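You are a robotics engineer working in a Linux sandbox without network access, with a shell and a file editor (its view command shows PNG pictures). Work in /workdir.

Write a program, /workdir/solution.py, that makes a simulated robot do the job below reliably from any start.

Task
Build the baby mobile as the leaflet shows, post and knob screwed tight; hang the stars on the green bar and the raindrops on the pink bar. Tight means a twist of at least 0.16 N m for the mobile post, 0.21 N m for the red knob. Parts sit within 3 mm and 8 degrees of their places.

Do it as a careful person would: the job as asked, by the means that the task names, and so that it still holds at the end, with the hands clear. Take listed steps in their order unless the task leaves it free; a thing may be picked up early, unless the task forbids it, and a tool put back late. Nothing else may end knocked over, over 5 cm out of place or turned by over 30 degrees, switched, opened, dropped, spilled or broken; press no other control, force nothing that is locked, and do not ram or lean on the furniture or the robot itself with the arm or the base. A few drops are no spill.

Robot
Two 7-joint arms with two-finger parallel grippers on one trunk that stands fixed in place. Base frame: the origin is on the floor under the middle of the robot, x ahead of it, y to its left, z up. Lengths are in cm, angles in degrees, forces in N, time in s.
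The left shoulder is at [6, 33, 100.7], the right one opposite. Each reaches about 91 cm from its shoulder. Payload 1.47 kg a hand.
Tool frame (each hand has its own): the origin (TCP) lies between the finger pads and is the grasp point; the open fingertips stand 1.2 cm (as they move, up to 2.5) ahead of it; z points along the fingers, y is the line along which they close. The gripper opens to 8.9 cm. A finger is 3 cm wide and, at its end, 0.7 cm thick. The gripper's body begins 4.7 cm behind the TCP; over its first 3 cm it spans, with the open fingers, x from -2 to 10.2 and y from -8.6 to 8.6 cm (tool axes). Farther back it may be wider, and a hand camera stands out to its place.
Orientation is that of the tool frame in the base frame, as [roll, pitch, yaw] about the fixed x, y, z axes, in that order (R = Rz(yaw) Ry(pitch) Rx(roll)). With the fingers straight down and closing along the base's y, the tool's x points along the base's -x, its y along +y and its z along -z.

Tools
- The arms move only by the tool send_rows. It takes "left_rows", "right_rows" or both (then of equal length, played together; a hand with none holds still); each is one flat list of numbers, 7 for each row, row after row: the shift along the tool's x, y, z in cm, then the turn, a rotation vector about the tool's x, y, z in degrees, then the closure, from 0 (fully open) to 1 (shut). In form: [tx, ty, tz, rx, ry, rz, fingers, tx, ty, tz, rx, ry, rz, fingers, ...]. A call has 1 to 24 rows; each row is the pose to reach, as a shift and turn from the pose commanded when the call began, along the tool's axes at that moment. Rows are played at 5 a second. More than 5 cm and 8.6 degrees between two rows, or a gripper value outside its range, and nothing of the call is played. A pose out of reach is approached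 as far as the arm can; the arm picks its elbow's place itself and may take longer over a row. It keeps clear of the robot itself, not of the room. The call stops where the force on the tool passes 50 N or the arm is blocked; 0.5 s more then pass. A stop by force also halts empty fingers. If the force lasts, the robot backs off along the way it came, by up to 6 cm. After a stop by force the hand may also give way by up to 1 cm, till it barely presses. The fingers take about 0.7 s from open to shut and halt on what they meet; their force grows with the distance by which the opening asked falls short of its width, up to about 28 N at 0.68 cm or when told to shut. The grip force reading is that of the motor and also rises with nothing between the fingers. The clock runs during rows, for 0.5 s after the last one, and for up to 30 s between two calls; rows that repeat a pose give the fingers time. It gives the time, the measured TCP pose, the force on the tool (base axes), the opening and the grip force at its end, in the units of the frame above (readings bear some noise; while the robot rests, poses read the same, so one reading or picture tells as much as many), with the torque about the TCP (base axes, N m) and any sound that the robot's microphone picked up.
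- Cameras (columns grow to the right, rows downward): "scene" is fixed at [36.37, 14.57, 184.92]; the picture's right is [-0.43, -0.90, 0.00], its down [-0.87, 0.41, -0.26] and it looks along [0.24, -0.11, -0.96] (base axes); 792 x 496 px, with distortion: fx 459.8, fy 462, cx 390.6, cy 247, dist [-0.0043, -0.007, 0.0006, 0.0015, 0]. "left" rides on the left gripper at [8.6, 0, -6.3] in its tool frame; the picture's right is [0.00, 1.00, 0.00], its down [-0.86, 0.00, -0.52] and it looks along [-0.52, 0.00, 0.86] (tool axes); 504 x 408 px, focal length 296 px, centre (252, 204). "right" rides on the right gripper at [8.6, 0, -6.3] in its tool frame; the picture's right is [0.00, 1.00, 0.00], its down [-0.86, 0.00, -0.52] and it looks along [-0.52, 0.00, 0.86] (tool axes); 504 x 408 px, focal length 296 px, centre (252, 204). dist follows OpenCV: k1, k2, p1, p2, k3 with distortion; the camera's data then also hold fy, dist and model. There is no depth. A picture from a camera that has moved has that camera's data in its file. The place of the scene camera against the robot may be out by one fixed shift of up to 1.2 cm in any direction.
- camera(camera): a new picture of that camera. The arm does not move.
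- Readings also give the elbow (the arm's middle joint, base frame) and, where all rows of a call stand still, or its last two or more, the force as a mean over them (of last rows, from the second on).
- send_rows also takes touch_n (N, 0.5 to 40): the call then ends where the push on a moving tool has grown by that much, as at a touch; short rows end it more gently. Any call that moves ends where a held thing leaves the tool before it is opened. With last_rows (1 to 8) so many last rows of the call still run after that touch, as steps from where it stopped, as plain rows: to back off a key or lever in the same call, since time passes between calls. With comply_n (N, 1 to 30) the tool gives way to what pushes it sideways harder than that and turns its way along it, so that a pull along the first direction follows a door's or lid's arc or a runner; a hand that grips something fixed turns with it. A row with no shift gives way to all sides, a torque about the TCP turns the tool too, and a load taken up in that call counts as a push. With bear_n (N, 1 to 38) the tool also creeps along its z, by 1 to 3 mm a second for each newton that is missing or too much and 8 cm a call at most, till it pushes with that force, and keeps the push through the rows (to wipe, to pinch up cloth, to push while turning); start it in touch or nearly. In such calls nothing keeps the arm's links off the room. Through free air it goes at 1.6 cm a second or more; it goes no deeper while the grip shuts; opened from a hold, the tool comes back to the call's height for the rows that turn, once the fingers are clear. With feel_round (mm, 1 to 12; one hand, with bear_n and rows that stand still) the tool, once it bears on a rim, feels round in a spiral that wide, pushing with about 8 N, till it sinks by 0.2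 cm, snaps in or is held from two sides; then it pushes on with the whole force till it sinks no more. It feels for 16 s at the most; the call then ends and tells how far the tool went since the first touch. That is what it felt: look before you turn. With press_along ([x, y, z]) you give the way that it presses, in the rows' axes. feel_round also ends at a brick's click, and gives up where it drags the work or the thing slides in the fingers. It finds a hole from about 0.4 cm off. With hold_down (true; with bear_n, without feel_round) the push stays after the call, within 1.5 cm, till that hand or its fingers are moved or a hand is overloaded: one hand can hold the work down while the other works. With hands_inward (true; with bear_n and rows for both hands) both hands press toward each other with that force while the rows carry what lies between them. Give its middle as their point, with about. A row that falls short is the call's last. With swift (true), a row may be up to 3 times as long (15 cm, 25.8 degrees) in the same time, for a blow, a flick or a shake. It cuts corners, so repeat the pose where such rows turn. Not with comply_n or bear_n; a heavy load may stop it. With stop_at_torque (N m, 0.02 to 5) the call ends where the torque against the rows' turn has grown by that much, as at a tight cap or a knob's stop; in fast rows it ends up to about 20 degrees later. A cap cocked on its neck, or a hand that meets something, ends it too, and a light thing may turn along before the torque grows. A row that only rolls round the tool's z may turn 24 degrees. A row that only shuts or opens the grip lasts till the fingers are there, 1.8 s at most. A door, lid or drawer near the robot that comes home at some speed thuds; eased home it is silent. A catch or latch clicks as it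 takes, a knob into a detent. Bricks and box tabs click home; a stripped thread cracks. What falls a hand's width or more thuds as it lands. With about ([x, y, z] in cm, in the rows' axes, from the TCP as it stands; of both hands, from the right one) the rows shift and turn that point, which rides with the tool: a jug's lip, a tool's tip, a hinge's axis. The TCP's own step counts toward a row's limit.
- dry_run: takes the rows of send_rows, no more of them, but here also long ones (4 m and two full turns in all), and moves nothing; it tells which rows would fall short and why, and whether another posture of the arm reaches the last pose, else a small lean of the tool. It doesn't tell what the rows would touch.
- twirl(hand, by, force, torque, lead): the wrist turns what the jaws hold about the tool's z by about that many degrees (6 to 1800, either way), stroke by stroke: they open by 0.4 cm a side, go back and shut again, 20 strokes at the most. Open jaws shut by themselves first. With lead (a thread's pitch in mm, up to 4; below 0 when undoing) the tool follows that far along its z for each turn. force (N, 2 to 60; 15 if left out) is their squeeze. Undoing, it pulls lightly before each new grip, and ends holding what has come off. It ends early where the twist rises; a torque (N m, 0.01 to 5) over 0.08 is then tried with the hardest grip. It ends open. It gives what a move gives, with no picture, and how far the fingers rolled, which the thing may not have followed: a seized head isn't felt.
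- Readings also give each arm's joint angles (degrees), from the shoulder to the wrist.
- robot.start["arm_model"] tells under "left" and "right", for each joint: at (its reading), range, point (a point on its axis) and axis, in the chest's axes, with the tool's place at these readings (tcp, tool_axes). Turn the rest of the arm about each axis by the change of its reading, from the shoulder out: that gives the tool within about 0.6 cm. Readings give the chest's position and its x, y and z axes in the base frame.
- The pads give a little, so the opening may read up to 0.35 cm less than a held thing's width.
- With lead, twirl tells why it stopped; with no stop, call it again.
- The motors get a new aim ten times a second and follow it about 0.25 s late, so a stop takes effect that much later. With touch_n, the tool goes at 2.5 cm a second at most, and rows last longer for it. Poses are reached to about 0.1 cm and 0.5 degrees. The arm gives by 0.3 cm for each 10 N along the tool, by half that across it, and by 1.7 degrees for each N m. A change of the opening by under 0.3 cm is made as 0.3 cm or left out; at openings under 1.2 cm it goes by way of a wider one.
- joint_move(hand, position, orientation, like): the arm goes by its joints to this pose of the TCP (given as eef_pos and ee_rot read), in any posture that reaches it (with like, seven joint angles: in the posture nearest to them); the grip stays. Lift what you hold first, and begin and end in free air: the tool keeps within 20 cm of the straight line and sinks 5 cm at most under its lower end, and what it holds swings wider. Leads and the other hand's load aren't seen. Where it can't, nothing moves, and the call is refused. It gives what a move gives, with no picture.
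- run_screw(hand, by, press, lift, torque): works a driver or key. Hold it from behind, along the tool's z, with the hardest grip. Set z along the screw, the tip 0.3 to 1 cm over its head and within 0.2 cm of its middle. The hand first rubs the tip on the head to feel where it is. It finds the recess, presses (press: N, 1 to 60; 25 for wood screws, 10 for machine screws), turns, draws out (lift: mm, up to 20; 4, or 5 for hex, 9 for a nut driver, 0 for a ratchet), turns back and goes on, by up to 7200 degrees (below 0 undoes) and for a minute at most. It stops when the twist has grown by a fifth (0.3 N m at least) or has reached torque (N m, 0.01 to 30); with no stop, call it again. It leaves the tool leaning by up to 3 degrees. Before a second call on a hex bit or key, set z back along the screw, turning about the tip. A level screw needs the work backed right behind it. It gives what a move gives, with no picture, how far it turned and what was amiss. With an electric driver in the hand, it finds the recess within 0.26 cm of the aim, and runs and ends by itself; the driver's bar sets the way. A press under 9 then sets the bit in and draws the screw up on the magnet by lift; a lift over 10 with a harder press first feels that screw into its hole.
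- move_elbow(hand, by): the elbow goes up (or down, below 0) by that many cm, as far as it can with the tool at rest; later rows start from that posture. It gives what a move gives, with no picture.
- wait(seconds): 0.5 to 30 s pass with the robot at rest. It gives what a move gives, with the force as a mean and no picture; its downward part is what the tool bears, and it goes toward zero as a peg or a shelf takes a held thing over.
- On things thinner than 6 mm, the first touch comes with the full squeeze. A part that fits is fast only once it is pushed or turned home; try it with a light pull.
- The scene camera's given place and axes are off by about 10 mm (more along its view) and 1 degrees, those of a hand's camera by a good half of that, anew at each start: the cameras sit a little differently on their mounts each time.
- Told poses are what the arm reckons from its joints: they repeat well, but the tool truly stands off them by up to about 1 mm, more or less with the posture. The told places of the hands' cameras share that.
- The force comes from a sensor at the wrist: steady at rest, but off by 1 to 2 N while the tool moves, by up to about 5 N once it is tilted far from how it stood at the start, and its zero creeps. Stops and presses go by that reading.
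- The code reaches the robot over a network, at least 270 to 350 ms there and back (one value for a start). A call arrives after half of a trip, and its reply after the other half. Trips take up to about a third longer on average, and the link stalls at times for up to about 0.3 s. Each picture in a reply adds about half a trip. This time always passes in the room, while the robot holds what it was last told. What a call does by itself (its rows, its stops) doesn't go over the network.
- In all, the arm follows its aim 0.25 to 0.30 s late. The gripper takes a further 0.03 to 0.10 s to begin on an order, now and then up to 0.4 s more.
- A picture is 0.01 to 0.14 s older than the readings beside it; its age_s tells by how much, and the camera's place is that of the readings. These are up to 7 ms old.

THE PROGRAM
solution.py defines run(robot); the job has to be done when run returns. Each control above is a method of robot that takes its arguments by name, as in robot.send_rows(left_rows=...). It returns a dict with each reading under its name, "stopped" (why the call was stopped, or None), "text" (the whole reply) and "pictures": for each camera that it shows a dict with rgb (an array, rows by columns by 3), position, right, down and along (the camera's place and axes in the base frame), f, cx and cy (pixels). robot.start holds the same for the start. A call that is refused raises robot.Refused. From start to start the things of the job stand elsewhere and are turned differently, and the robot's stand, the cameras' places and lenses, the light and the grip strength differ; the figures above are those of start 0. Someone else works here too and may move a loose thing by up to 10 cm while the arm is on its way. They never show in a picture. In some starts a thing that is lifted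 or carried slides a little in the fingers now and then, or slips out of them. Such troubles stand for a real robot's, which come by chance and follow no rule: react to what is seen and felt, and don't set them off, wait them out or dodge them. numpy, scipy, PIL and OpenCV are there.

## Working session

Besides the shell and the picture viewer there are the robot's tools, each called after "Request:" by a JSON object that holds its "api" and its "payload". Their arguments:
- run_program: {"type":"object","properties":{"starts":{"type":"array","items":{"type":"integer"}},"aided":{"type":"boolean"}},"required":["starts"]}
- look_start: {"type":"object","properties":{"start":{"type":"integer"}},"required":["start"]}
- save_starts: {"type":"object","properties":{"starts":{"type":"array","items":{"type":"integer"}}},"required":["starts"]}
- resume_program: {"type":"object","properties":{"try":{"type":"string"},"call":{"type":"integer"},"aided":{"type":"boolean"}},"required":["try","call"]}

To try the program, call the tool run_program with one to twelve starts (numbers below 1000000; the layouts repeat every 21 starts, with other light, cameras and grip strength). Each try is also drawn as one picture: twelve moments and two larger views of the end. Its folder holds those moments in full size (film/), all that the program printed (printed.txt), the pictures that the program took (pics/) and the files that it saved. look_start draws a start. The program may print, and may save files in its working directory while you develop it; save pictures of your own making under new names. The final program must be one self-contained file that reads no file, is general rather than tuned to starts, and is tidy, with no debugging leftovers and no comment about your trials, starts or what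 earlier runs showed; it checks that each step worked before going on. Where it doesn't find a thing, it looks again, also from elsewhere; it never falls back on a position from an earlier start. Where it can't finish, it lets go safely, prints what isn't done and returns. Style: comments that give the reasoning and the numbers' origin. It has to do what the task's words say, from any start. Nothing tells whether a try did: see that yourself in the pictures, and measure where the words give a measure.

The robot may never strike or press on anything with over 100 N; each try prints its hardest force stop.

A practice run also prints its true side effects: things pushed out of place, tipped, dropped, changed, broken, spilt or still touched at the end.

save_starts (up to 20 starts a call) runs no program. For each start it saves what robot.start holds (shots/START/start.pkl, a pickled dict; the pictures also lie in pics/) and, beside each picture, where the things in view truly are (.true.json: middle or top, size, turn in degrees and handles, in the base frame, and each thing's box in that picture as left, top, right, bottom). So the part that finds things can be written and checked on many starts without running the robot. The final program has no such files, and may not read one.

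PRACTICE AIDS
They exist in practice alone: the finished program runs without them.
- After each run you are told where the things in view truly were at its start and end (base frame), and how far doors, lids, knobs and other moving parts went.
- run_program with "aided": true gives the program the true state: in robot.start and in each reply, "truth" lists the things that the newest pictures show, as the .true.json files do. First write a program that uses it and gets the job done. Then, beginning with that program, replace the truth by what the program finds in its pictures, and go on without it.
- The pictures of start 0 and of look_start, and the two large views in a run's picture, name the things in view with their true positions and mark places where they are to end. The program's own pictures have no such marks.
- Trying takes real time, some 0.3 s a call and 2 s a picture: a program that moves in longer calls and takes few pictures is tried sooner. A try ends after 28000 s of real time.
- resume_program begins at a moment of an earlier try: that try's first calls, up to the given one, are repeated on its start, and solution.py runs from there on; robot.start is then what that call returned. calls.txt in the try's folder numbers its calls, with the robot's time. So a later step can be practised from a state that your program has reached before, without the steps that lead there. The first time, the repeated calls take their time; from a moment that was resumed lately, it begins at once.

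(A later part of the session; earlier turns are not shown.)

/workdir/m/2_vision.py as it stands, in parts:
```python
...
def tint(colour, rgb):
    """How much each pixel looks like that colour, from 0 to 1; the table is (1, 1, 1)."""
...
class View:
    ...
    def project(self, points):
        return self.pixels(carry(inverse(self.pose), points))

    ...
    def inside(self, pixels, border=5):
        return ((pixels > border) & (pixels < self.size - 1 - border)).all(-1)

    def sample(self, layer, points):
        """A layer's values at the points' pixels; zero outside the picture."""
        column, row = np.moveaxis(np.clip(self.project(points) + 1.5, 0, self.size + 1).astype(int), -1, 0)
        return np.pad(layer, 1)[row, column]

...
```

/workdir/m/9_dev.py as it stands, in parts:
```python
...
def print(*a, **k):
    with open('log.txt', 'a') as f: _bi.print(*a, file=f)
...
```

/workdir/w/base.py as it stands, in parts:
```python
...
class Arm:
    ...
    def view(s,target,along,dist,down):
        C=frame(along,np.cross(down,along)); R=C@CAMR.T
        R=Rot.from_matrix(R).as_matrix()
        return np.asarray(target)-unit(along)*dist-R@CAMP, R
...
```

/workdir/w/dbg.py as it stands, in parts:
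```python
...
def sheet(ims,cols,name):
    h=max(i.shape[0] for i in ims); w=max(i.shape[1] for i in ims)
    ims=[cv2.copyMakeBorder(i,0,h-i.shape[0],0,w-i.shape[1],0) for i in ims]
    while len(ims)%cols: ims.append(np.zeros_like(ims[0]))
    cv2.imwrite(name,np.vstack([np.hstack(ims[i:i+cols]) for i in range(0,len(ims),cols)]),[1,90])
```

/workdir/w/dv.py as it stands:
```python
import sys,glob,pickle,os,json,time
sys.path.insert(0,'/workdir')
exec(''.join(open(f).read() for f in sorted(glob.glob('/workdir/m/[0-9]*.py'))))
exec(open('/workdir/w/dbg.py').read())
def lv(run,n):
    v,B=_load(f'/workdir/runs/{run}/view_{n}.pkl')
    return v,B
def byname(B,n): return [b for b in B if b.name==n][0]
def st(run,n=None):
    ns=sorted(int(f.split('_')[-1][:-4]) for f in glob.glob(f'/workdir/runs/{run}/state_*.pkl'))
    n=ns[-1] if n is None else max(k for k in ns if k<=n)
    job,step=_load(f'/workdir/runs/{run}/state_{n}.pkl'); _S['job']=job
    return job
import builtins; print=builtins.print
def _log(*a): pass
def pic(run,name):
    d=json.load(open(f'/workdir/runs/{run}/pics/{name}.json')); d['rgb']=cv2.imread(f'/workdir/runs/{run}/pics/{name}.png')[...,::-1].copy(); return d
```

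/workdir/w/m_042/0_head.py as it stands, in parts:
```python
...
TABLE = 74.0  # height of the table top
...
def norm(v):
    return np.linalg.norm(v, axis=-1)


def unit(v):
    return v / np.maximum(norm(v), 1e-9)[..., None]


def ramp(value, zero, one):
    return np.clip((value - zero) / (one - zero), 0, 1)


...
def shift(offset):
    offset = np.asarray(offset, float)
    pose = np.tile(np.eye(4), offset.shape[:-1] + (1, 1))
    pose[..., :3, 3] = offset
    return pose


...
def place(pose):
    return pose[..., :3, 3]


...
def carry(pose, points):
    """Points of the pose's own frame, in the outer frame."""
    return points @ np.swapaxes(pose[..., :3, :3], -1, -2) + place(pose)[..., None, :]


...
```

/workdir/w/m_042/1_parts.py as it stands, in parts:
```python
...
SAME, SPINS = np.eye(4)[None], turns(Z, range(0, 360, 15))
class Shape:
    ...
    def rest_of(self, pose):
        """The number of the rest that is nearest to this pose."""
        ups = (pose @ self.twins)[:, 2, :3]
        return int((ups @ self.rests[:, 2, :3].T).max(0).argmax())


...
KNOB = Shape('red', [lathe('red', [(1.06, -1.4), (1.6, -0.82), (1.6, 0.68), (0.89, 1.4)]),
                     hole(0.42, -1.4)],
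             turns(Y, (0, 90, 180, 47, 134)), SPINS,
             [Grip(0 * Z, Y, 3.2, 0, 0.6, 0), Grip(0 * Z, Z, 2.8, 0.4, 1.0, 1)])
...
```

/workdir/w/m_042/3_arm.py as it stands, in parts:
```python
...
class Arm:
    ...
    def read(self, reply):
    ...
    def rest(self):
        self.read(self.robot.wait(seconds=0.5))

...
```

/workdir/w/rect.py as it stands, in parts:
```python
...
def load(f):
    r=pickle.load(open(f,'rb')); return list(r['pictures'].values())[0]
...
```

View /workdir/w/o.jpg

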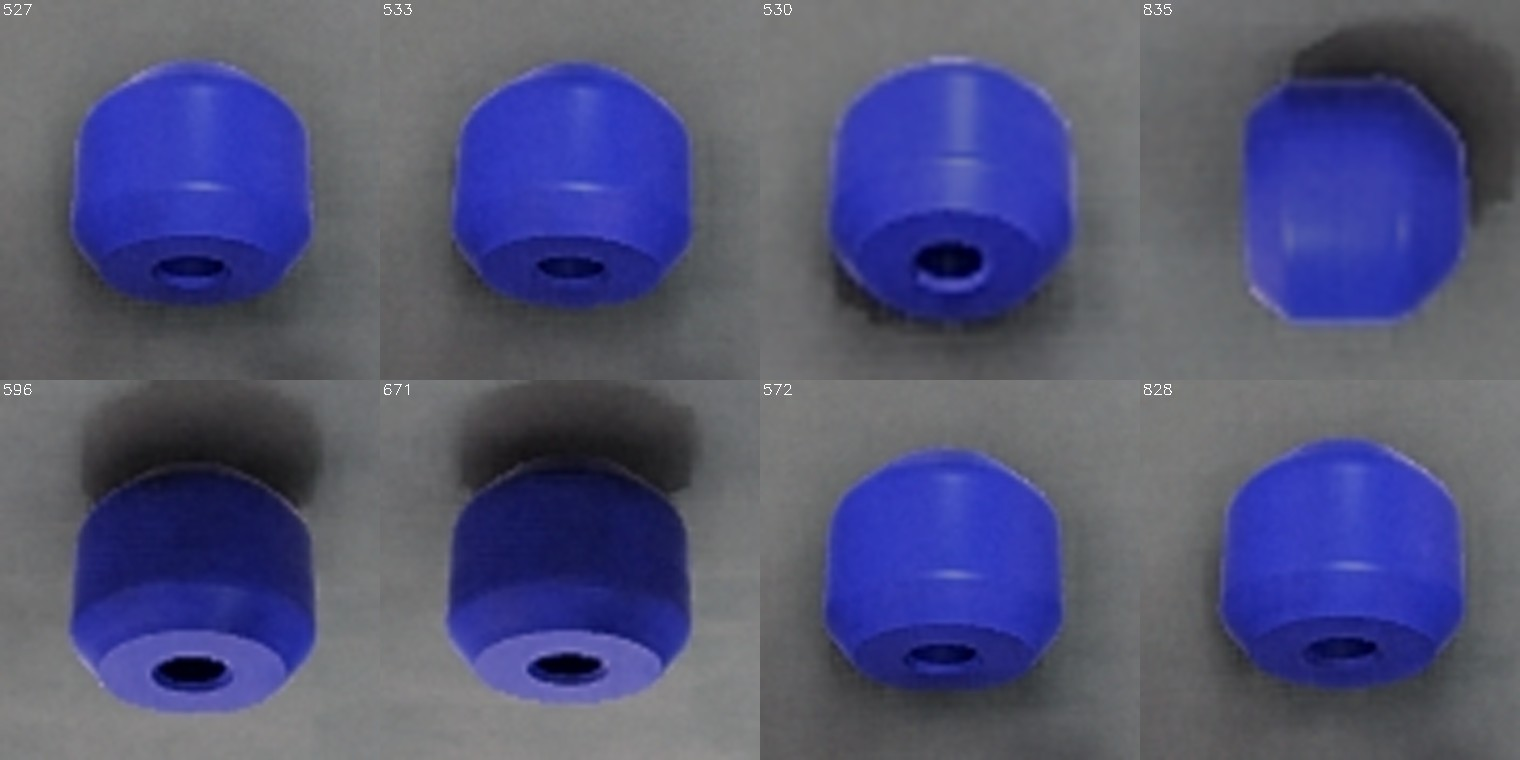

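```bash
cd /workdir; cat > w/t8.py <<'E'
exec(open('/workdir/w/dv.py').read())
import re
rows=[]
for f in sorted(glob.glob('runs/0[234]*/log.txt')):
    run=f.split('/')[1]
    for l in open(f):
        m=re.match(r'\[(\d+) \d+s\]\s+believe knob True sup ([\d.]+) n (\d+) \[([^\]]*)\] \[([^\]]*)\] (held)?',l)
        if m and not m.group(6):
            p=np.array(m.group(4).split(),float); e=np.array(m.group(5).split(),float)
            if p[2]<80 and os.path.exists(f'runs/{run}/view_{m.group(1)}.pkl'): rows.append((run,int(m.group(1)),float(m.group(2)),p,e))
data=[]
for run,n,sup,p,e in rows:
    try: v,B=lv(run,n)
    except Exception: continue
    pose=shift(p); pose[:3,:3]=Rotation.from_euler('xyz',e,degrees=True).as_matrix()
    if not v.inside(v.project(p[None]),20)[0]: continue
    data.append((run,n,sup,pose))
print(len(data))
pickle.dump(data,open('w/knobs.pkl','wb'))
from collections import Counter
print(Counter((r,KNOB.rest_of(p)) for r,n,s,p in data if KNOB.rest_of(p)))
print(Counter(KNOB.rest_of(p) for r,n,s,p in data))
E
OMP_NUM_THREADS=1 python w/t8.py
```

```text
468
Counter({('029_start101', 2): 21, ('043_start152', 1): 20, ('043_start152', 2): 18, ('029_start101', 1): 5, ('043_start152', 4): 5, ('030_start101', 2): 3, ('042_start141', 2): 3, ('030_start101', 1): 1, ('032_start105', 4): 1})
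Counter({0: 391, 2: 45, 1: 26, 4: 6})
```

```bash
cd /workdir; cat > w/t9.py <<'E'
exec(open('/workdir/w/dv.py').read())
data=pickle.load(open('w/knobs.pkl','rb'))
def dark(view,poses,depth,radii):
    ring = SPINS[::3, :3, 0]
    inner=np.vstack([r*ring for r in radii])-(1.4-depth)*Z
    outer=0.85*ring-1.4*Z
    facing = np.sum(unit(place(poses) - place(view.pose)) * poses[:, :3, 2], 1)
    R=view.rgb[...,0]
    d=1-view.sample(R,carry(poses,inner)).min(1)/(np.sort(view.sample(R,carry(poses,outer)),1)[:,1]+1e-3)
    hsv=cv2.cvtColor(view.rgb,cv2.COLOR_RGB2HSV)
    s=view.sample(tint('red',view.rgb),carry(poses,outer)).mean(1)
    s2=view.sample(np.maximum(tint('red',view.rgb),tint('pink',view.rgb)),carry(poses,outer)).mean(1)
    s3=view.sample(ramp(view.rgb[...,0]/(view.rgb[...,1]+0.02),1.2,1.5),carry(poses,outer)).mean(1)
    return d,facing,s,s3
cand=np.vstack([(SPINS if abs(rest[2, 2]) < 0.9 else SAME) @ rest for rest in KNOB.rests])
out=[]
for run,n,sup,pose in data:
    v,B=lv(run,n)
    mid=place(pose); 
    poses=shift(mid*(X+Y)+TABLE*Z)@cand
    dist=norm(place(v.pose)-mid)
    row=[]
    for depth,radii in ((0,(0.25,)),(0.1,(0.1,0.3)),(0.1,(0,0.2,0.4))):
        d,f,s,s3=dark(v,poses,depth,radii)
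        w=ramp(f,0.2,0.5)*s3**2
        k=np.argmax(w*(d-0.3)); row+=[d[k],w[k],k]
    out.append((run,n,KNOB.rest_of(pose),dist,*row))
odd=('029_start101','030_start101','043_start152','032_start105')
for r in sorted([o for o in out if o[0] not in odd],key=lambda o:-(o[10]-0.3)*o[11])[:25]: print(r[:3],np.round(r[3:],2))
print()
for r in [o for o in out if o[0] in odd]: print(r[:3],np.round(r[3:],2))
E
OMP_NUM_THREADS=1 python w/t9.py
```

```text
('028_start101', 1993, 0) [16.23  0.89  1.   25.    0.9   1.   25.    0.91  1.   25.  ]
('028_start101', 1339, 0) [16.16  0.9   1.   25.    0.9   1.   25.    0.91  1.   25.  ]
('028_start101', 1554, 0) [16.22  0.88  1.   25.    0.89  1.   25.    0.9   1.   25.  ]
('028_start101', 1547, 0) [15.62  0.88  1.   25.    0.88  1.   25.    0.9   1.   25.  ]
('028_start101', 1108, 0) [16.06  0.87  1.   25.    0.9   1.   25.    0.89  1.   25.  ]
('028_start101', 1114, 0) [16.2   0.88  1.   25.    0.89  1.   25.    0.89  1.   25.  ]
('028_start101', 1986, 0) [16.07  0.87  1.   25.    0.89  1.   25.    0.89  1.   25.  ]
('028_start101', 2197, 0) [15.26  0.88  1.   25.    0.9   1.   25.    0.88  1.   25.  ]
('028_start101', 1332, 0) [15.69  0.88  1.   25.    0.9   1.   25.    0.88  1.   25.  ]
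('028_start101', 2204, 0) [16.23  0.88  1.   25.    0.87  1.   25.    0.88  1.   25.  ]
('028_start101', 1769, 0) [16.21  0.88  1.   25.    0.88  1.   25.    0.88  1.   25.  ]
('028_start101', 687, 0) [16.19  0.86  1.   25.    0.88  1.   25.    0.88  1.   25.  ]
('028_start101', 681, 0) [16.43  0.87  1.   25.    0.88  1.   25.    0.87  1.   25.  ]
('028_start101', 462, 0) [16.21  0.87  1.   25.    0.88  1.   25.    0.87  1.   25.  ]
('028_start101', 900, 0) [16.23  0.87  1.   25.    0.86  1.   25.    0.87  1.   25.  ]
('028_start101', 1762, 0) [16.2   0.87  1.   25.    0.9   1.   25.    0.87  1.   25.  ]
('028_start101', 894, 0) [16.08  0.85  1.   25.    0.87  1.   25.    0.87  1.   25.  ]
('028_start101', 684, 0) [24.06  0.85  1.   25.    0.86  1.   25.    0.85  1.   25.  ]
('028_start101', 897, 0) [23.99  0.85  1.   25.    0.84  1.   25.    0.85  1.   25.  ]
('028_start101', 1766, 0) [24.    0.84  1.   25.    0.87  1.   25.    0.84  1.   25.  ]
('028_start101', 459, 0) [24.14  0.84  1.   25.    0.83  1.   25.    0.84  1.   25.  ]
('028_start101', 1111, 0) [24.04  0.84  1.   25.    0.86  1.   25.    0.84  1.   25.  ]
('028_start101', 2201, 0) [24.11  0.82  1.   25.    0.86  1.   25.    0.82  1.   25.  ]
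('028_start101', 1551, 0) [24.1   0.82  1.   25.    0.84  1.   25.    0.82  1.   25.  ]
('028_start101', 1990, 0) [24.06  0.85  1.   25.    0.84  1.   25.    0.81  1.   25.  ]

('029_start101', 428, 2) [46.87  0.62  1.   25.    0.72  1.   25.    0.72  1.   25.  ]
('029_start101', 433, 2) [24.59  0.74  1.   25.    0.73  1.   25.    0.73  1.   25.  ]
('029_start101', 436, 2) [16.51  0.82  1.   25.    0.82  1.   25.    0.83  1.   25.  ]
('029_start101', 454, 2) [16.83  0.78  1.   25.    0.77  1.   25.    0.78  1.   25.  ]
('029_start101', 457, 2) [24.07  0.83  1.   25.    0.81  1.   25.    0.83  1.   25.  ]
('029_start101', 460, 2) [16.08  0.89  1.   25.    0.88  1.   25.    0.89  1.   25.  ]
('029_start101', 478, 2) [16.01  0.86  1.   25.    0.85  1.   25.    0.86  1.   25.  ]
('029_start101', 481, 2) [24.04  0.86  1.   25.    0.83  1.   25.    0.86  1.   25.  ]
('029_start101', 484, 2) [16.06  0.87  1.   25.    0.85  1.   25.    0.87  1.   25.  ]
('029_start101', 500, 2) [16.11  0.86  1.   25.    0.86  1.   25.    0.86  1.   25.  ]
('029_start101', 503, 2) [24.07  0.86  1.   25.    0.83  1.   25.    0.86  1.   25.  ]
('029_start101', 506, 2) [16.05  0.86  1.   25.    0.85  1.   25.    0.85  1.   25.  ]
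('029_start101', 524, 2) [16.1   0.88  1.   25.    0.88  1.   25.    0.88  1.   25.  ]
('029_start101', 527, 2) [24.03  0.85  1.   25.    0.82  1.   25.    0.85  1.   25.  ]
('029_start101', 530, 2) [16.12  0.89  1.   25.    0.87  1.   25.    0.89  1.   25.  ]
('029_start101', 548, 2) [15.98  0.88  1.   25.    0.88  1.   25.    0.88  1.   25.  ]
('029_start101', 551, 2) [24.03  0.86  1.   25.    0.83  1.   25.    0.86  1.   25.  ]
('029_start101', 554, 2) [16.11  0.88  1.   25.    0.87  1.   25.    0.89  1.   25.  ]
('029_start101', 572, 2) [15.98  0.88  1.   25.    0.87  1.   25.    0.88  1.   25.  ]
('029_start101', 575, 2) [24.12  0.86  1.   25.    0.83  1.   25.    0.86  1.   25.  ]
('029_start101', 578, 2) [16.04  0.89  1.   25.    0.87  1.   25.    0.9   1.   25.  ]
('029_start101', 601, 1) [26.87 -0.29  0.    0.   -0.29  0.    0.   -0.29  0.    0.  ]
('029_start101', 605, 1) [24.1  -0.11  0.    0.   -0.11  0.    0.   -0.08  0.    0.  ]
('029_start101', 609, 1) [15.82 -0.4   0.    0.   -0.4   0.    0.   -0.38  0.    0.  ]
('029_start101', 628, 1) [15.49 -0.46  0.    0.   -0.46  0.    0.   -0.4   0.    0.  ]
('029_start101', 632, 1) [17.27 -0.53  0.    0.   -0.82  0.    0.   -0.56  0.    0.  ]
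('029_start101', 651, 0) [16.64 -0.05  0.    0.   -0.04  0.    0.   -0.02  0.    0.  ]
('029_start101', 654, 0) [24.15 -0.15  0.    0.   -0.14  0.    0.   -0.13  0.    0.  ]
('029_start101', 657, 0) [16.25 -0.26  0.    0.   -0.3   0.    0.   -0.18  0.    0.  ]
('030_start101', 428, 2) [46.88  0.71  1.   25.    0.75  1.   25.    0.73  1.   25.  ]
('030_start101', 432, 2) [25.04  0.73  1.   25.    0.74  1.   25.    0.75  1.   25.  ]
('030_start101', 435, 2) [16.92  0.71  0.75 25.    0.78  0.75 25.    0.78  0.75 25.  ]
('030_start101', 457, 1) [27.27 -0.54  0.    0.   -0.55  0.    0.   -0.53  0.    0.  ]
('030_start101', 461, 0) [23.81 -0.14  0.    0.   -0.13  0.    0.   -0.12  0.    0.  ]
('030_start101', 481, 0) [27.13 -0.44  0.    0.   -0.44  0.    0.   -0.28  0.    0.  ]
('030_start101', 484, 0) [24.07 -0.14  0.    0.   -0.12  0.    0.   -0.11  0.    0.  ]
('030_start101', 487, 0) [16.21 -0.37  0.    0.   -0.37  0.    0.   -0.19  0.    0.  ]
('032_start105', 50, 4) [41.9   0.12  0.    0.    0.15  0.    0.    0.18  0.    0.  ]
('032_start105', 57, 0) [24.66 -0.15  0.    0.   -0.15  0.    0.   -0.15  0.    0.  ]
('032_start105', 62, 0) [23.94 -0.12  0.    0.   -0.12  0.    0.   -0.1   0.    0.  ]
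('032_start105', 65, 0) [18.31 -0.43  0.    0.   -0.43  0.    0.   -0.31  0.    0.  ]
('032_start105', 68, 0) [16.34 -0.41  0.    0.   -0.33  0.    0.   -0.23  0.    0.  ]
('032_start105', 86, 0) [16.46 -0.03  0.    0.   -0.03  0.    0.   -0.02  0.    0.  ]
('032_start105', 416, 0) [23.86 -0.24  0.    0.   -0.24  0.    0.   -0.22  0.    0.  ]
('032_start105', 419, 0) [16.16 -0.28  0.    0.   -0.26  0.    0.   -0.18  0.    0.  ]
('032_start105', 620, 0) [15.97 -0.92  0.    0.   -0.92  0.    0.   -0.8   0.    0.  ]
('032_start105', 624, 0) [23.99 -0.2   0.    0.   -0.2   0.    0.   -0.19  0.    0.  ]
('032_start105', 627, 0) [16.16 -0.39  0.    0.    0.31  0.39 70.    0.34  0.39 70.  ]
('043_start152', 91, 0) [27.31 -0.33  0.    0.   -0.33  0.    0.   -0.3   0.    0.  ]
('043_start152', 423, 0) [24.59 -0.09  0.    0.   -0.09  0.    0.   -0.08  0.    0.  ]
('043_start152', 426, 0) [16.68 -0.1   0.    0.   -0.09  0.    0.   -0.07  0.    0.  ]
('043_start152', 445, 0) [16.56 -0.01  0.    0.   -0.01  0.    0.    0.    0.    0.  ]
('043_start152', 448, 0) [24.54 -0.19  0.    0.   -0.19  0.    0.   -0.18  0.    0.  ]
('043_start152', 451, 0) [16.79 -0.12  0.    0.   -0.12  0.    0.   -0.06  0.    0.  ]
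('043_start152', 474, 4) [36.28  0.67  1.   66.    0.67  1.   65.    0.67  1.   65.  ]
('043_start152', 479, 4) [24.93  0.91  1.   65.    0.91  1.   64.    0.91  1.   64.  ]
('043_start152', 482, 4) [16.61  0.88  1.   65.    0.9   1.   65.    0.89  1.   66.  ]
('043_start152', 501, 2) [16.83  0.97  1.   25.    0.97  1.   25.    0.96  1.   25.  ]
('043_start152', 505, 2) [25.33  0.83  1.   25.    0.84  1.   25.    0.83  1.   25.  ]
('043_start152', 508, 2) [17.11  0.77  0.8  25.    0.77  0.8  25.    0.77  0.8  25.  ]
('043_start152', 527, 1) [16.71 -0.27  0.    0.   -0.27  0.    0.    0.25  0.    0.  ]
('043_start152', 530, 1) [25.1   0.66  0.    0.    0.42  1.   19.    0.51  1.   19.  ]
('043_start152', 533, 1) [17.1  -0.07  0.    0.   -0.07  0.    0.    0.35  0.    0.  ]
('043_start152', 551, 2) [17.55  0.89  1.   25.    0.89  1.   25.    0.89  1.   25.  ]
('043_start152', 554, 2) [17.62  0.84  0.76 25.    0.84  0.76 25.    0.85  0.76 25.  ]
('043_start152', 572, 1) [16.68 -0.44  0.    0.   -0.44  0.    0.    0.11  0.    0.  ]
('043_start152', 575, 1) [25.08  0.7   0.    0.    0.4   1.   19.    0.47  1.   19.  ]
('043_start152', 578, 1) [17.12 -0.04  0.    0.   -0.02  0.    0.    0.45  0.    0.  ]
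('043_start152', 596, 4) [17.11  0.88  1.   25.    0.91  1.   25.    0.91  1.   25.  ]
('043_start152', 600, 2) [24.72  0.86  1.   25.    0.86  1.   25.    0.87  1.   25.  ]
('043_start152', 621, 2) [27.64  0.83  1.   25.    0.83  1.   25.    0.82  1.   25.  ]
('043_start152', 624, 2) [25.44  0.81  1.   25.    0.82  1.   25.    0.82  1.   25.  ]
('043_start152', 627, 2) [16.98  0.85  0.8  25.    0.87  0.8  25.    0.86  0.8  25.  ]
('043_start152', 647, 1) [16.75 -0.33  0.    0.   -0.33  0.    0.    0.19  0.    0.  ]
('043_start152', 650, 1) [25.07  0.64  0.    0.    0.53  1.   19.    0.58  1.   19.  ]
('043_start152', 653, 1) [17.12  0.26  0.    0.    0.33  0.55 20.    0.33  0.55 20.  ]
('043_start152', 671, 0) [17.77  0.81  0.6  25.    0.9   0.6  25.    0.84  1.   58.  ]
('043_start152', 675, 2) [24.46  0.87  1.   25.    0.93  1.   25.    0.87  1.   25.  ]
('043_start152', 679, 2) [17.3   0.8   0.77 25.    0.8   0.77 25.    0.81  0.77 25.  ]
('043_start152', 698, 1) [16.76  0.    0.    0.    0.01  0.    0.    0.04  0.    0.  ]
('043_start152', 702, 1) [24.97  0.68  0.    0.    0.57  1.   20.    0.57  1.   20.  ]
('043_start152', 705, 1) [17.19  0.35  0.    0.    0.35  0.    0.    0.45  0.    0.  ]
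('043_start152', 723, 0) [18.13  0.75  0.29 25.    0.87  0.29 25.    0.75  0.75 59.  ]
('043_start152', 726, 2) [24.39  0.86  1.   25.    0.88  1.   25.    0.86  1.   25.  ]
('043_start152', 730, 2) [25.26  0.85  1.   25.    0.85  1.   25.    0.85  1.   25.  ]
('043_start152', 733, 2) [17.01  0.85  0.81 25.    0.86  0.81 25.    0.85  0.81 25.  ]
('043_start152', 752, 1) [16.85 -0.26  0.    0.   -0.26  0.    0.   -0.26  0.    0.  ]
('043_start152', 755, 1) [25.01  0.64  0.    0.    0.47  1.   18.    0.47  1.   18.  ]
('043_start152', 758, 1) [17.2   0.06  0.    0.    0.06  0.    0.    0.36  0.    0.  ]
('043_start152', 776, 4) [17.65  0.9   1.   25.    0.9   1.   25.    0.9   1.   25.  ]
('043_start152', 781, 2) [24.69  0.91  1.   25.    0.95  1.   25.    0.93  1.   25.  ]
('043_start152', 802, 2) [27.72  0.8   1.   25.    0.82  1.   25.    0.81  1.   25.  ]
('043_start152', 805, 2) [25.4  0.8  1.  25.   0.8  1.  25.   0.8  1.  25. ]
('043_start152', 808, 2) [17.05  0.85  0.81 25.    0.9   0.81 25.    0.9   0.81 25.  ]
('043_start152', 828, 1) [16.81 -0.19  0.    0.   -0.15  0.    0.    0.34  0.    0.  ]
('043_start152', 831, 0) [25.39  0.67  1.   19.    0.67  1.   19.    0.68  1.   19.  ]
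('043_start152', 835, 1) [24.38 -0.36  0.    0.   -0.36  0.    0.   -0.32  0.    0.  ]
('043_start152', 839, 1) [18.45 -0.68  0.    0.   -0.86  0.    0.   -0.68  0.    0.  ]
('043_start152', 861, 1) [27.7   0.5   1.   19.    0.55  1.   19.    0.58  1.   19.  ]
('043_start152', 865, 1) [17.84 -0.09  0.    0.   -0.38  0.    0.   -0.14  0.    0.  ]
('043_start152', 884, 0) [16.91 -0.08  0.    0.   -0.08  0.    0.   -0.08  0.    0.  ]
('043_start152', 887, 0) [24.55 -0.18  0.    0.   -0.19  0.    0.   -0.18  0.    0.  ]
('043_start152', 890, 0) [16.79 -0.2   0.    0.   -0.2   0.    0.   -0.11  0.    0.  ]
```

```bash
cd /workdir; cat > w/t9.py <<'E'
exec(open('/workdir/w/dv.py').read())
data=pickle.load(open('w/knobs.pkl','rb'))
def dark(view,poses,size,tol):
    mouths=place(poses@shift(-1.3*Z)); eye=place(view.pose)
    scale=view.matrix[0,0]/norm(mouths[0]-eye)
    disc=lambda d: cv2.getStructuringElement(cv2.MORPH_ELLIPSE,(int(d*scale/2)*2+1,)*2)
    R=view.rgb[...,0]
    face=cv2.morphologyEx(R*ramp(R/(view.rgb[...,1]+0.02),1.2,1.5),cv2.MORPH_CLOSE,disc(size))
    d=cv2.dilate(np.maximum(1-(R+0.03)/(face+0.03),0),disc(tol))
    facing=np.sum(unit(mouths-eye)*poses[:,:3,2],1)
    return view.sample(d,mouths),facing,view.sample(face,mouths)>0.1
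cand=np.vstack([(SPINS if abs(rest[2, 2]) < 0.9 else SAME) @ rest for rest in KNOB.rests])
out=[]
for run,n,sup,pose in data:
    v,B=lv(run,n)
    mid=place(pose); 
    poses=shift(mid*(X+Y)+TABLE*Z)@cand
    dist=norm(place(v.pose)-mid)
    row=[]
    for size,tol in ((1.1,0.4),(1.3,0.4),(1.3,0.6)):
        d,f,s=dark(v,poses,size,tol)
        w=ramp(f,0.15,0.35)*s
        k=np.argmax(w*d); row+=[d[k],w[k],k]
    out.append((run,n,KNOB.rest_of(pose),dist,*row))
odd=('028_start101','029_start101','030_start101','043_start152')
for r in sorted([o for o in out if o[0] not in odd],key=lambda o:-(o[10])*o[11])[:15]: print(r[:3],np.round(r[3:],2))
print()
for r in [o for o in out if o[0] in odd[2:]]: print(r[:3],np.round(r[3:],2))
E
OMP_NUM_THREADS=1 python w/t9.py
```

```text
('042_start141', 548, 0) [35.18  0.51  1.   16.    0.52  1.   16.    0.56  1.   16.  ]
('042_start141', 525, 2) [16.51  0.3   1.   25.    0.36  1.   25.    0.39  1.   25.  ]
('042_start141', 484, 2) [16.46  0.35  1.   25.    0.37  1.   25.    0.39  1.   25.  ]
('042_start141', 516, 2) [16.48  0.32  1.   25.    0.34  1.   25.    0.38  1.   25.  ]
('032_start105', 620, 0) [15.97  0.29  1.   66.    0.37  1.   66.    0.37  1.   65.  ]
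('032_start123', 458, 0) [15.75  0.25  1.   67.    0.32  1.   65.    0.32  1.   65.  ]
('032_start105', 627, 0) [16.16  0.19  1.   67.    0.29  1.   67.    0.3   1.   67.  ]
('042_start141', 613, 0) [15.88  0.19  1.   69.    0.23  1.   69.    0.27  1.   69.  ]
('043_start150', 436, 0) [15.18  0.18  1.   67.    0.22  1.   67.    0.27  1.   67.  ]
('028_start85', 404, 0) [15.78  0.18  1.   69.    0.26  1.   69.    0.27  1.   69.  ]
('041_start127', 375, 0) [15.34  0.21  1.   67.    0.26  1.   67.    0.26  1.   66.  ]
('043_start156', 50, 0) [46.33  0.03  1.    7.    0.24  1.   54.    0.24  1.   54.  ]
('028_start90', 397, 0) [16.48  0.23  1.   16.    0.24  1.   16.    0.24  1.   16.  ]
('027_start73', 366, 0) [15.35  0.14  1.   71.    0.17  1.   71.    0.24  1.   71.  ]
('028_start92', 642, 0) [15.39  0.2   1.   67.    0.23  1.   67.    0.23  1.   66.  ]

('030_start101', 428, 2) [46.88  0.71  1.   25.    0.71  1.   25.    0.71  1.   25.  ]
('030_start101', 432, 2) [25.04  0.74  1.   25.    0.74  1.   25.    0.74  1.   25.  ]
('030_start101', 435, 2) [16.92  0.78  1.   25.    0.78  1.   25.    0.78  1.   25.  ]
('030_start101', 457, 1) [27.27  0.03  1.   56.    0.03  1.   56.    0.06  1.    2.  ]
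('030_start101', 461, 0) [23.81  0.03  1.   64.    0.03  1.   64.    0.03  1.   64.  ]
('030_start101', 481, 0) [27.13  0.03  0.99  8.    0.03  0.99  8.    0.05  0.99  8.  ]
('030_start101', 484, 0) [24.07  0.03  1.   25.    0.03  1.   25.    0.03  1.   25.  ]
('030_start101', 487, 0) [16.21  0.07  1.   68.    0.08  1.   25.    0.11  1.   25.  ]
('043_start152', 91, 0) [27.31  0.03  1.   25.    0.04  1.   25.    0.05  1.   25.  ]
('043_start152', 423, 0) [24.59  0.05  1.   67.    0.05  1.   67.    0.1   0.47 11.  ]
('043_start152', 426, 0) [16.68  0.13  1.   54.    0.13  1.   54.    0.13  1.   54.  ]
('043_start152', 445, 0) [16.56  0.05  1.   69.    0.05  1.   69.    0.05  1.   66.  ]
('043_start152', 448, 0) [24.54  0.12  0.42 10.    0.12  0.42 10.    0.13  0.42 10.  ]
('043_start152', 451, 0) [16.79  0.15  1.   69.    0.16  1.   69.    0.2   1.   69.  ]
('043_start152', 474, 4) [36.28  0.68  1.   65.    0.68  1.   65.    0.7   1.   64.  ]
('043_start152', 479, 4) [24.93  0.88  1.   64.    0.9   1.   64.    0.9   1.   63.  ]
('043_start152', 482, 4) [16.61  0.88  1.   64.    0.89  1.   64.    0.89  1.   64.  ]
('043_start152', 501, 2) [16.83  0.95  1.   25.    0.96  1.   25.    0.96  1.   25.  ]
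('043_start152', 505, 2) [25.33  0.81  1.   25.    0.81  1.   25.    0.83  1.   25.  ]
('043_start152', 508, 2) [17.11  0.79  1.   25.    0.8   1.   25.    0.8   1.   25.  ]
('043_start152', 527, 1) [16.71  0.59  1.   20.    0.61  1.   20.    0.61  1.   20.  ]
('043_start152', 530, 1) [25.1   0.7   1.   18.    0.71  1.   19.    0.75  1.   19.  ]
('043_start152', 533, 1) [17.1   0.54  1.   20.    0.54  1.   20.    0.54  1.   20.  ]
('043_start152', 551, 2) [17.55  0.88  1.   25.    0.88  1.   25.    0.88  1.   25.  ]
('043_start152', 554, 2) [17.62  0.85  1.   25.    0.85  1.   25.    0.85  1.   25.  ]
('043_start152', 572, 1) [16.68  0.57  1.   20.    0.59  1.   20.    0.59  1.   20.  ]
('043_start152', 575, 1) [25.08  0.71  1.   20.    0.72  1.   20.    0.77  1.   19.  ]
('043_start152', 578, 1) [17.12  0.56  1.   20.    0.56  1.   20.    0.57  1.   20.  ]
('043_start152', 596, 4) [17.11  0.9   1.   25.    0.9   1.   25.    0.9   1.   25.  ]
('043_start152', 600, 2) [24.72  0.85  1.   25.    0.85  1.   25.    0.86  1.   25.  ]
('043_start152', 621, 2) [27.64  0.81  1.   25.    0.82  1.   25.    0.82  1.   25.  ]
('043_start152', 624, 2) [25.44  0.81  1.   25.    0.81  1.   25.    0.81  1.   25.  ]
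('043_start152', 627, 2) [16.98  0.87  1.   25.    0.87  1.   25.    0.87  1.   25.  ]
('043_start152', 647, 1) [16.75  0.6   1.   20.    0.6   1.   20.    0.6   1.   20.  ]
('043_start152', 650, 1) [25.07  0.75  1.   19.    0.76  1.   19.    0.77  1.   19.  ]
('043_start152', 653, 1) [17.12  0.58  1.   20.    0.59  1.   20.    0.59  1.   20.  ]
('043_start152', 671, 0) [17.77  0.9   1.   25.    0.9   1.   25.    0.9   1.   25.  ]
('043_start152', 675, 2) [24.46  0.86  1.   25.    0.86  1.   25.    0.92  1.   25.  ]
('043_start152', 679, 2) [17.3  0.8  1.  25.   0.8  1.  25.   0.8  1.  25. ]
('043_start152', 698, 1) [16.76  0.53  0.84 20.    0.55  0.84 20.    0.55  0.84 20.  ]
('043_start152', 702, 1) [24.97  0.72  1.   20.    0.73  1.   20.    0.75  1.   20.  ]
('043_start152', 705, 1) [17.19  0.62  1.   20.    0.62  1.   20.    0.62  1.   20.  ]
('043_start152', 723, 0) [18.13  0.87  0.68 25.    0.87  0.68 25.    0.87  0.68 25.  ]
('043_start152', 726, 2) [24.39  0.85  1.   25.    0.85  1.   25.    0.87  1.   25.  ]
('043_start152', 730, 2) [25.26  0.83  1.   25.    0.83  1.   25.    0.84  1.   25.  ]
('043_start152', 733, 2) [17.01  0.86  1.   25.    0.86  1.   25.    0.86  1.   25.  ]
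('043_start152', 752, 1) [16.85  0.57  0.95 20.    0.57  0.95 20.    0.57  0.95 20.  ]
('043_start152', 755, 1) [25.01  0.68  1.   20.    0.68  1.   20.    0.73  1.   20.  ]
('043_start152', 758, 1) [17.2   0.59  1.   20.    0.6   1.   20.    0.6   1.   20.  ]
('043_start152', 776, 4) [17.65  0.9   1.   25.    0.9   1.   25.    0.9   1.   25.  ]
('043_start152', 781, 2) [24.69  0.93  1.   25.    0.94  1.   25.    0.94  1.   25.  ]
('043_start152', 802, 2) [27.72  0.81  1.   25.    0.81  1.   25.    0.81  1.   25.  ]
('043_start152', 805, 2) [25.4   0.79  1.   25.    0.79  1.   25.    0.81  1.   25.  ]
('043_start152', 808, 2) [17.05  0.89  1.   25.    0.89  1.   25.    0.89  1.   25.  ]
('043_start152', 828, 1) [16.81  0.57  1.   20.    0.57  1.   20.    0.57  1.   20.  ]
('043_start152', 831, 0) [25.39  0.75  1.   19.    0.76  1.   19.    0.76  1.   19.  ]
('043_start152', 835, 1) [24.38  0.05  0.88 14.    0.08  0.65 15.    0.08  0.95 12.  ]
('043_start152', 839, 1) [18.45  0.13  0.91 25.    0.13  0.91 25.    0.13  0.91 25.  ]
('043_start152', 861, 1) [27.7   0.63  1.   18.    0.63  1.   18.    0.63  1.   18.  ]
('043_start152', 865, 1) [17.84  0.09  1.   57.    0.1   1.    5.    0.1   1.    4.  ]
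('043_start152', 884, 0) [16.91  0.05  1.   65.    0.05  1.   65.    0.05  1.   66.  ]
('043_start152', 887, 0) [24.55  0.04  1.   65.    0.1   0.37 10.    0.1   0.96 13.  ]
('043_start152', 890, 0) [16.79  0.16  1.   69.    0.18  1.   69.    0.19  1.   68.  ]
```

```bash
cd /workdir; grep -n "knob" runs/042_start141/log.txt | cut -c1-150 | sed -n 8,50p; cat > w/t7.py <<'E'
exec(open('/workdir/w/dv.py').read())
data={(r,n):p for r,n,s,p in pickle.load(open('w/knobs.pkl','rb'))}
ims=[]
for key in (('042_start141',548),('042_start141',525),('032_start105',620),('043_start156',50)):
    v,B=lv(*key); p=place(data[key])
    c=v.project(np.array([p]))[0]; r=int(3.6*v.matrix[0,0]/norm(place(v.pose)-p))
    x,y=c.astype(int); im=np.clip(v.rgb[max(y-r,0):y+r,max(x-r,0):x+r,::-1]*120,0,255).astype(np.uint8)
    im=cv2.resize(im,(380,380),interpolation=cv2.INTER_CUBIC)
    cv2.putText(im,f'{key}',(2,14),0,0.5,(255,255,255)); ims.append(im)
sheet(ims,4,'w/o.jpg')
E
OMP_NUM_THREADS=1 python w/t7.py
```

```text
237:[485 922s] === STEP 8 screw knob 0.21
238:[485 922s] start_thread knob
239:[485 922s] move_aside knob 
240:[485 922s] take left knob 
241:[488 938s]   believe knob True sup 0.92 n 58 [50.21  4.57 75.4 ] [-0.  -0.  -1.4]  
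242:[488 938s] TROUBLE the knob cannot be taken as planned < take < move_aside < fetch < start_thread < screw
243:Trying again, since the knob cannot be taken as planned.
246:[489 943s] === STEP 8 screw knob 0.21
249:[501 971s] find knob
250:[513 1005s]   believe knob True sup 0.94 n 90 [50.22  4.65 75.37] [-0.   0.  -2.7]  
251:[513 1005s] start_thread knob
252:[513 1005s] take left knob 
253:[516 1016s]   believe knob True sup 0.73 n 64 [50.24  4.59 75.35] [-180.     0.   177.8]  
254:[516 1016s] TROUBLE the knob cannot be taken as planned < take < fetch < start_thread < screw
255:Trying again, since the knob cannot be taken as planned.
258:[517 1020s] === STEP 8 screw knob 0.21
259:[517 1020s] start_thread knob
260:[517 1020s] move_aside knob 
261:[517 1020s] take left knob 
262:[521 1039s]   believe knob True sup 0.92 n 55 [50.27  4.56 75.4 ] [ 0.  -0.   3.1]  
263:[521 1039s] TROUBLE the knob cannot be taken as planned < take < move_aside < fetch < start_thread < screw
264:Trying again, since the knob cannot be taken as planned.
267:[522 1043s] === STEP 8 screw knob 0.21
268:[522 1043s] start_thread knob
269:[522 1043s] take left knob 
270:[525 1049s]   believe knob True sup 0.75 n 64 [50.25  4.61 75.35] [-180.    -0.   177.1]  
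271:[525 1049s] TROUBLE the knob cannot be taken as planned < take < fetch < start_thread < screw
272:Trying again, since the knob cannot be taken as planned.
275:[526 1054s] === STEP 8 screw knob 0.21
278:[537 1077s] find knob
279:[548 1105s]   believe knob True sup 0.92 n 73 [50.23  4.62 75.36] [ 0.  -0.  -2.4]  
280:[548 1105s] start_thread knob
281:[548 1105s] move_aside knob 
282:[548 1105s] take left knob 
283:[552 1120s]   believe knob True sup 0.91 n 52 [50.18  4.57 75.41] [-0.   0.   0.8]  
284:[556 1131s]   believe knob True sup 0.96 n 113 [50.14  4.55 75.41] [-0.  -0.   0.3]  
286:[565 1146s] TROUBLE the knob slipped out of the fingers < send < play < line < take < move_aside < fetch < start_thread < screw
287:Trying again, since the knob slipped out of the fingers.
290:[567 1150s] === STEP 8 screw knob 0.21
291:[567 1150s] find knob
292:[579 1180s]   believe knob True sup 0.94 n 79 [49.7   3.98 75.35] [ 0.   0.  -2.1]  
293:[579 1180s] start_thread knob
294:[579 1180s] move_aside knob 
```

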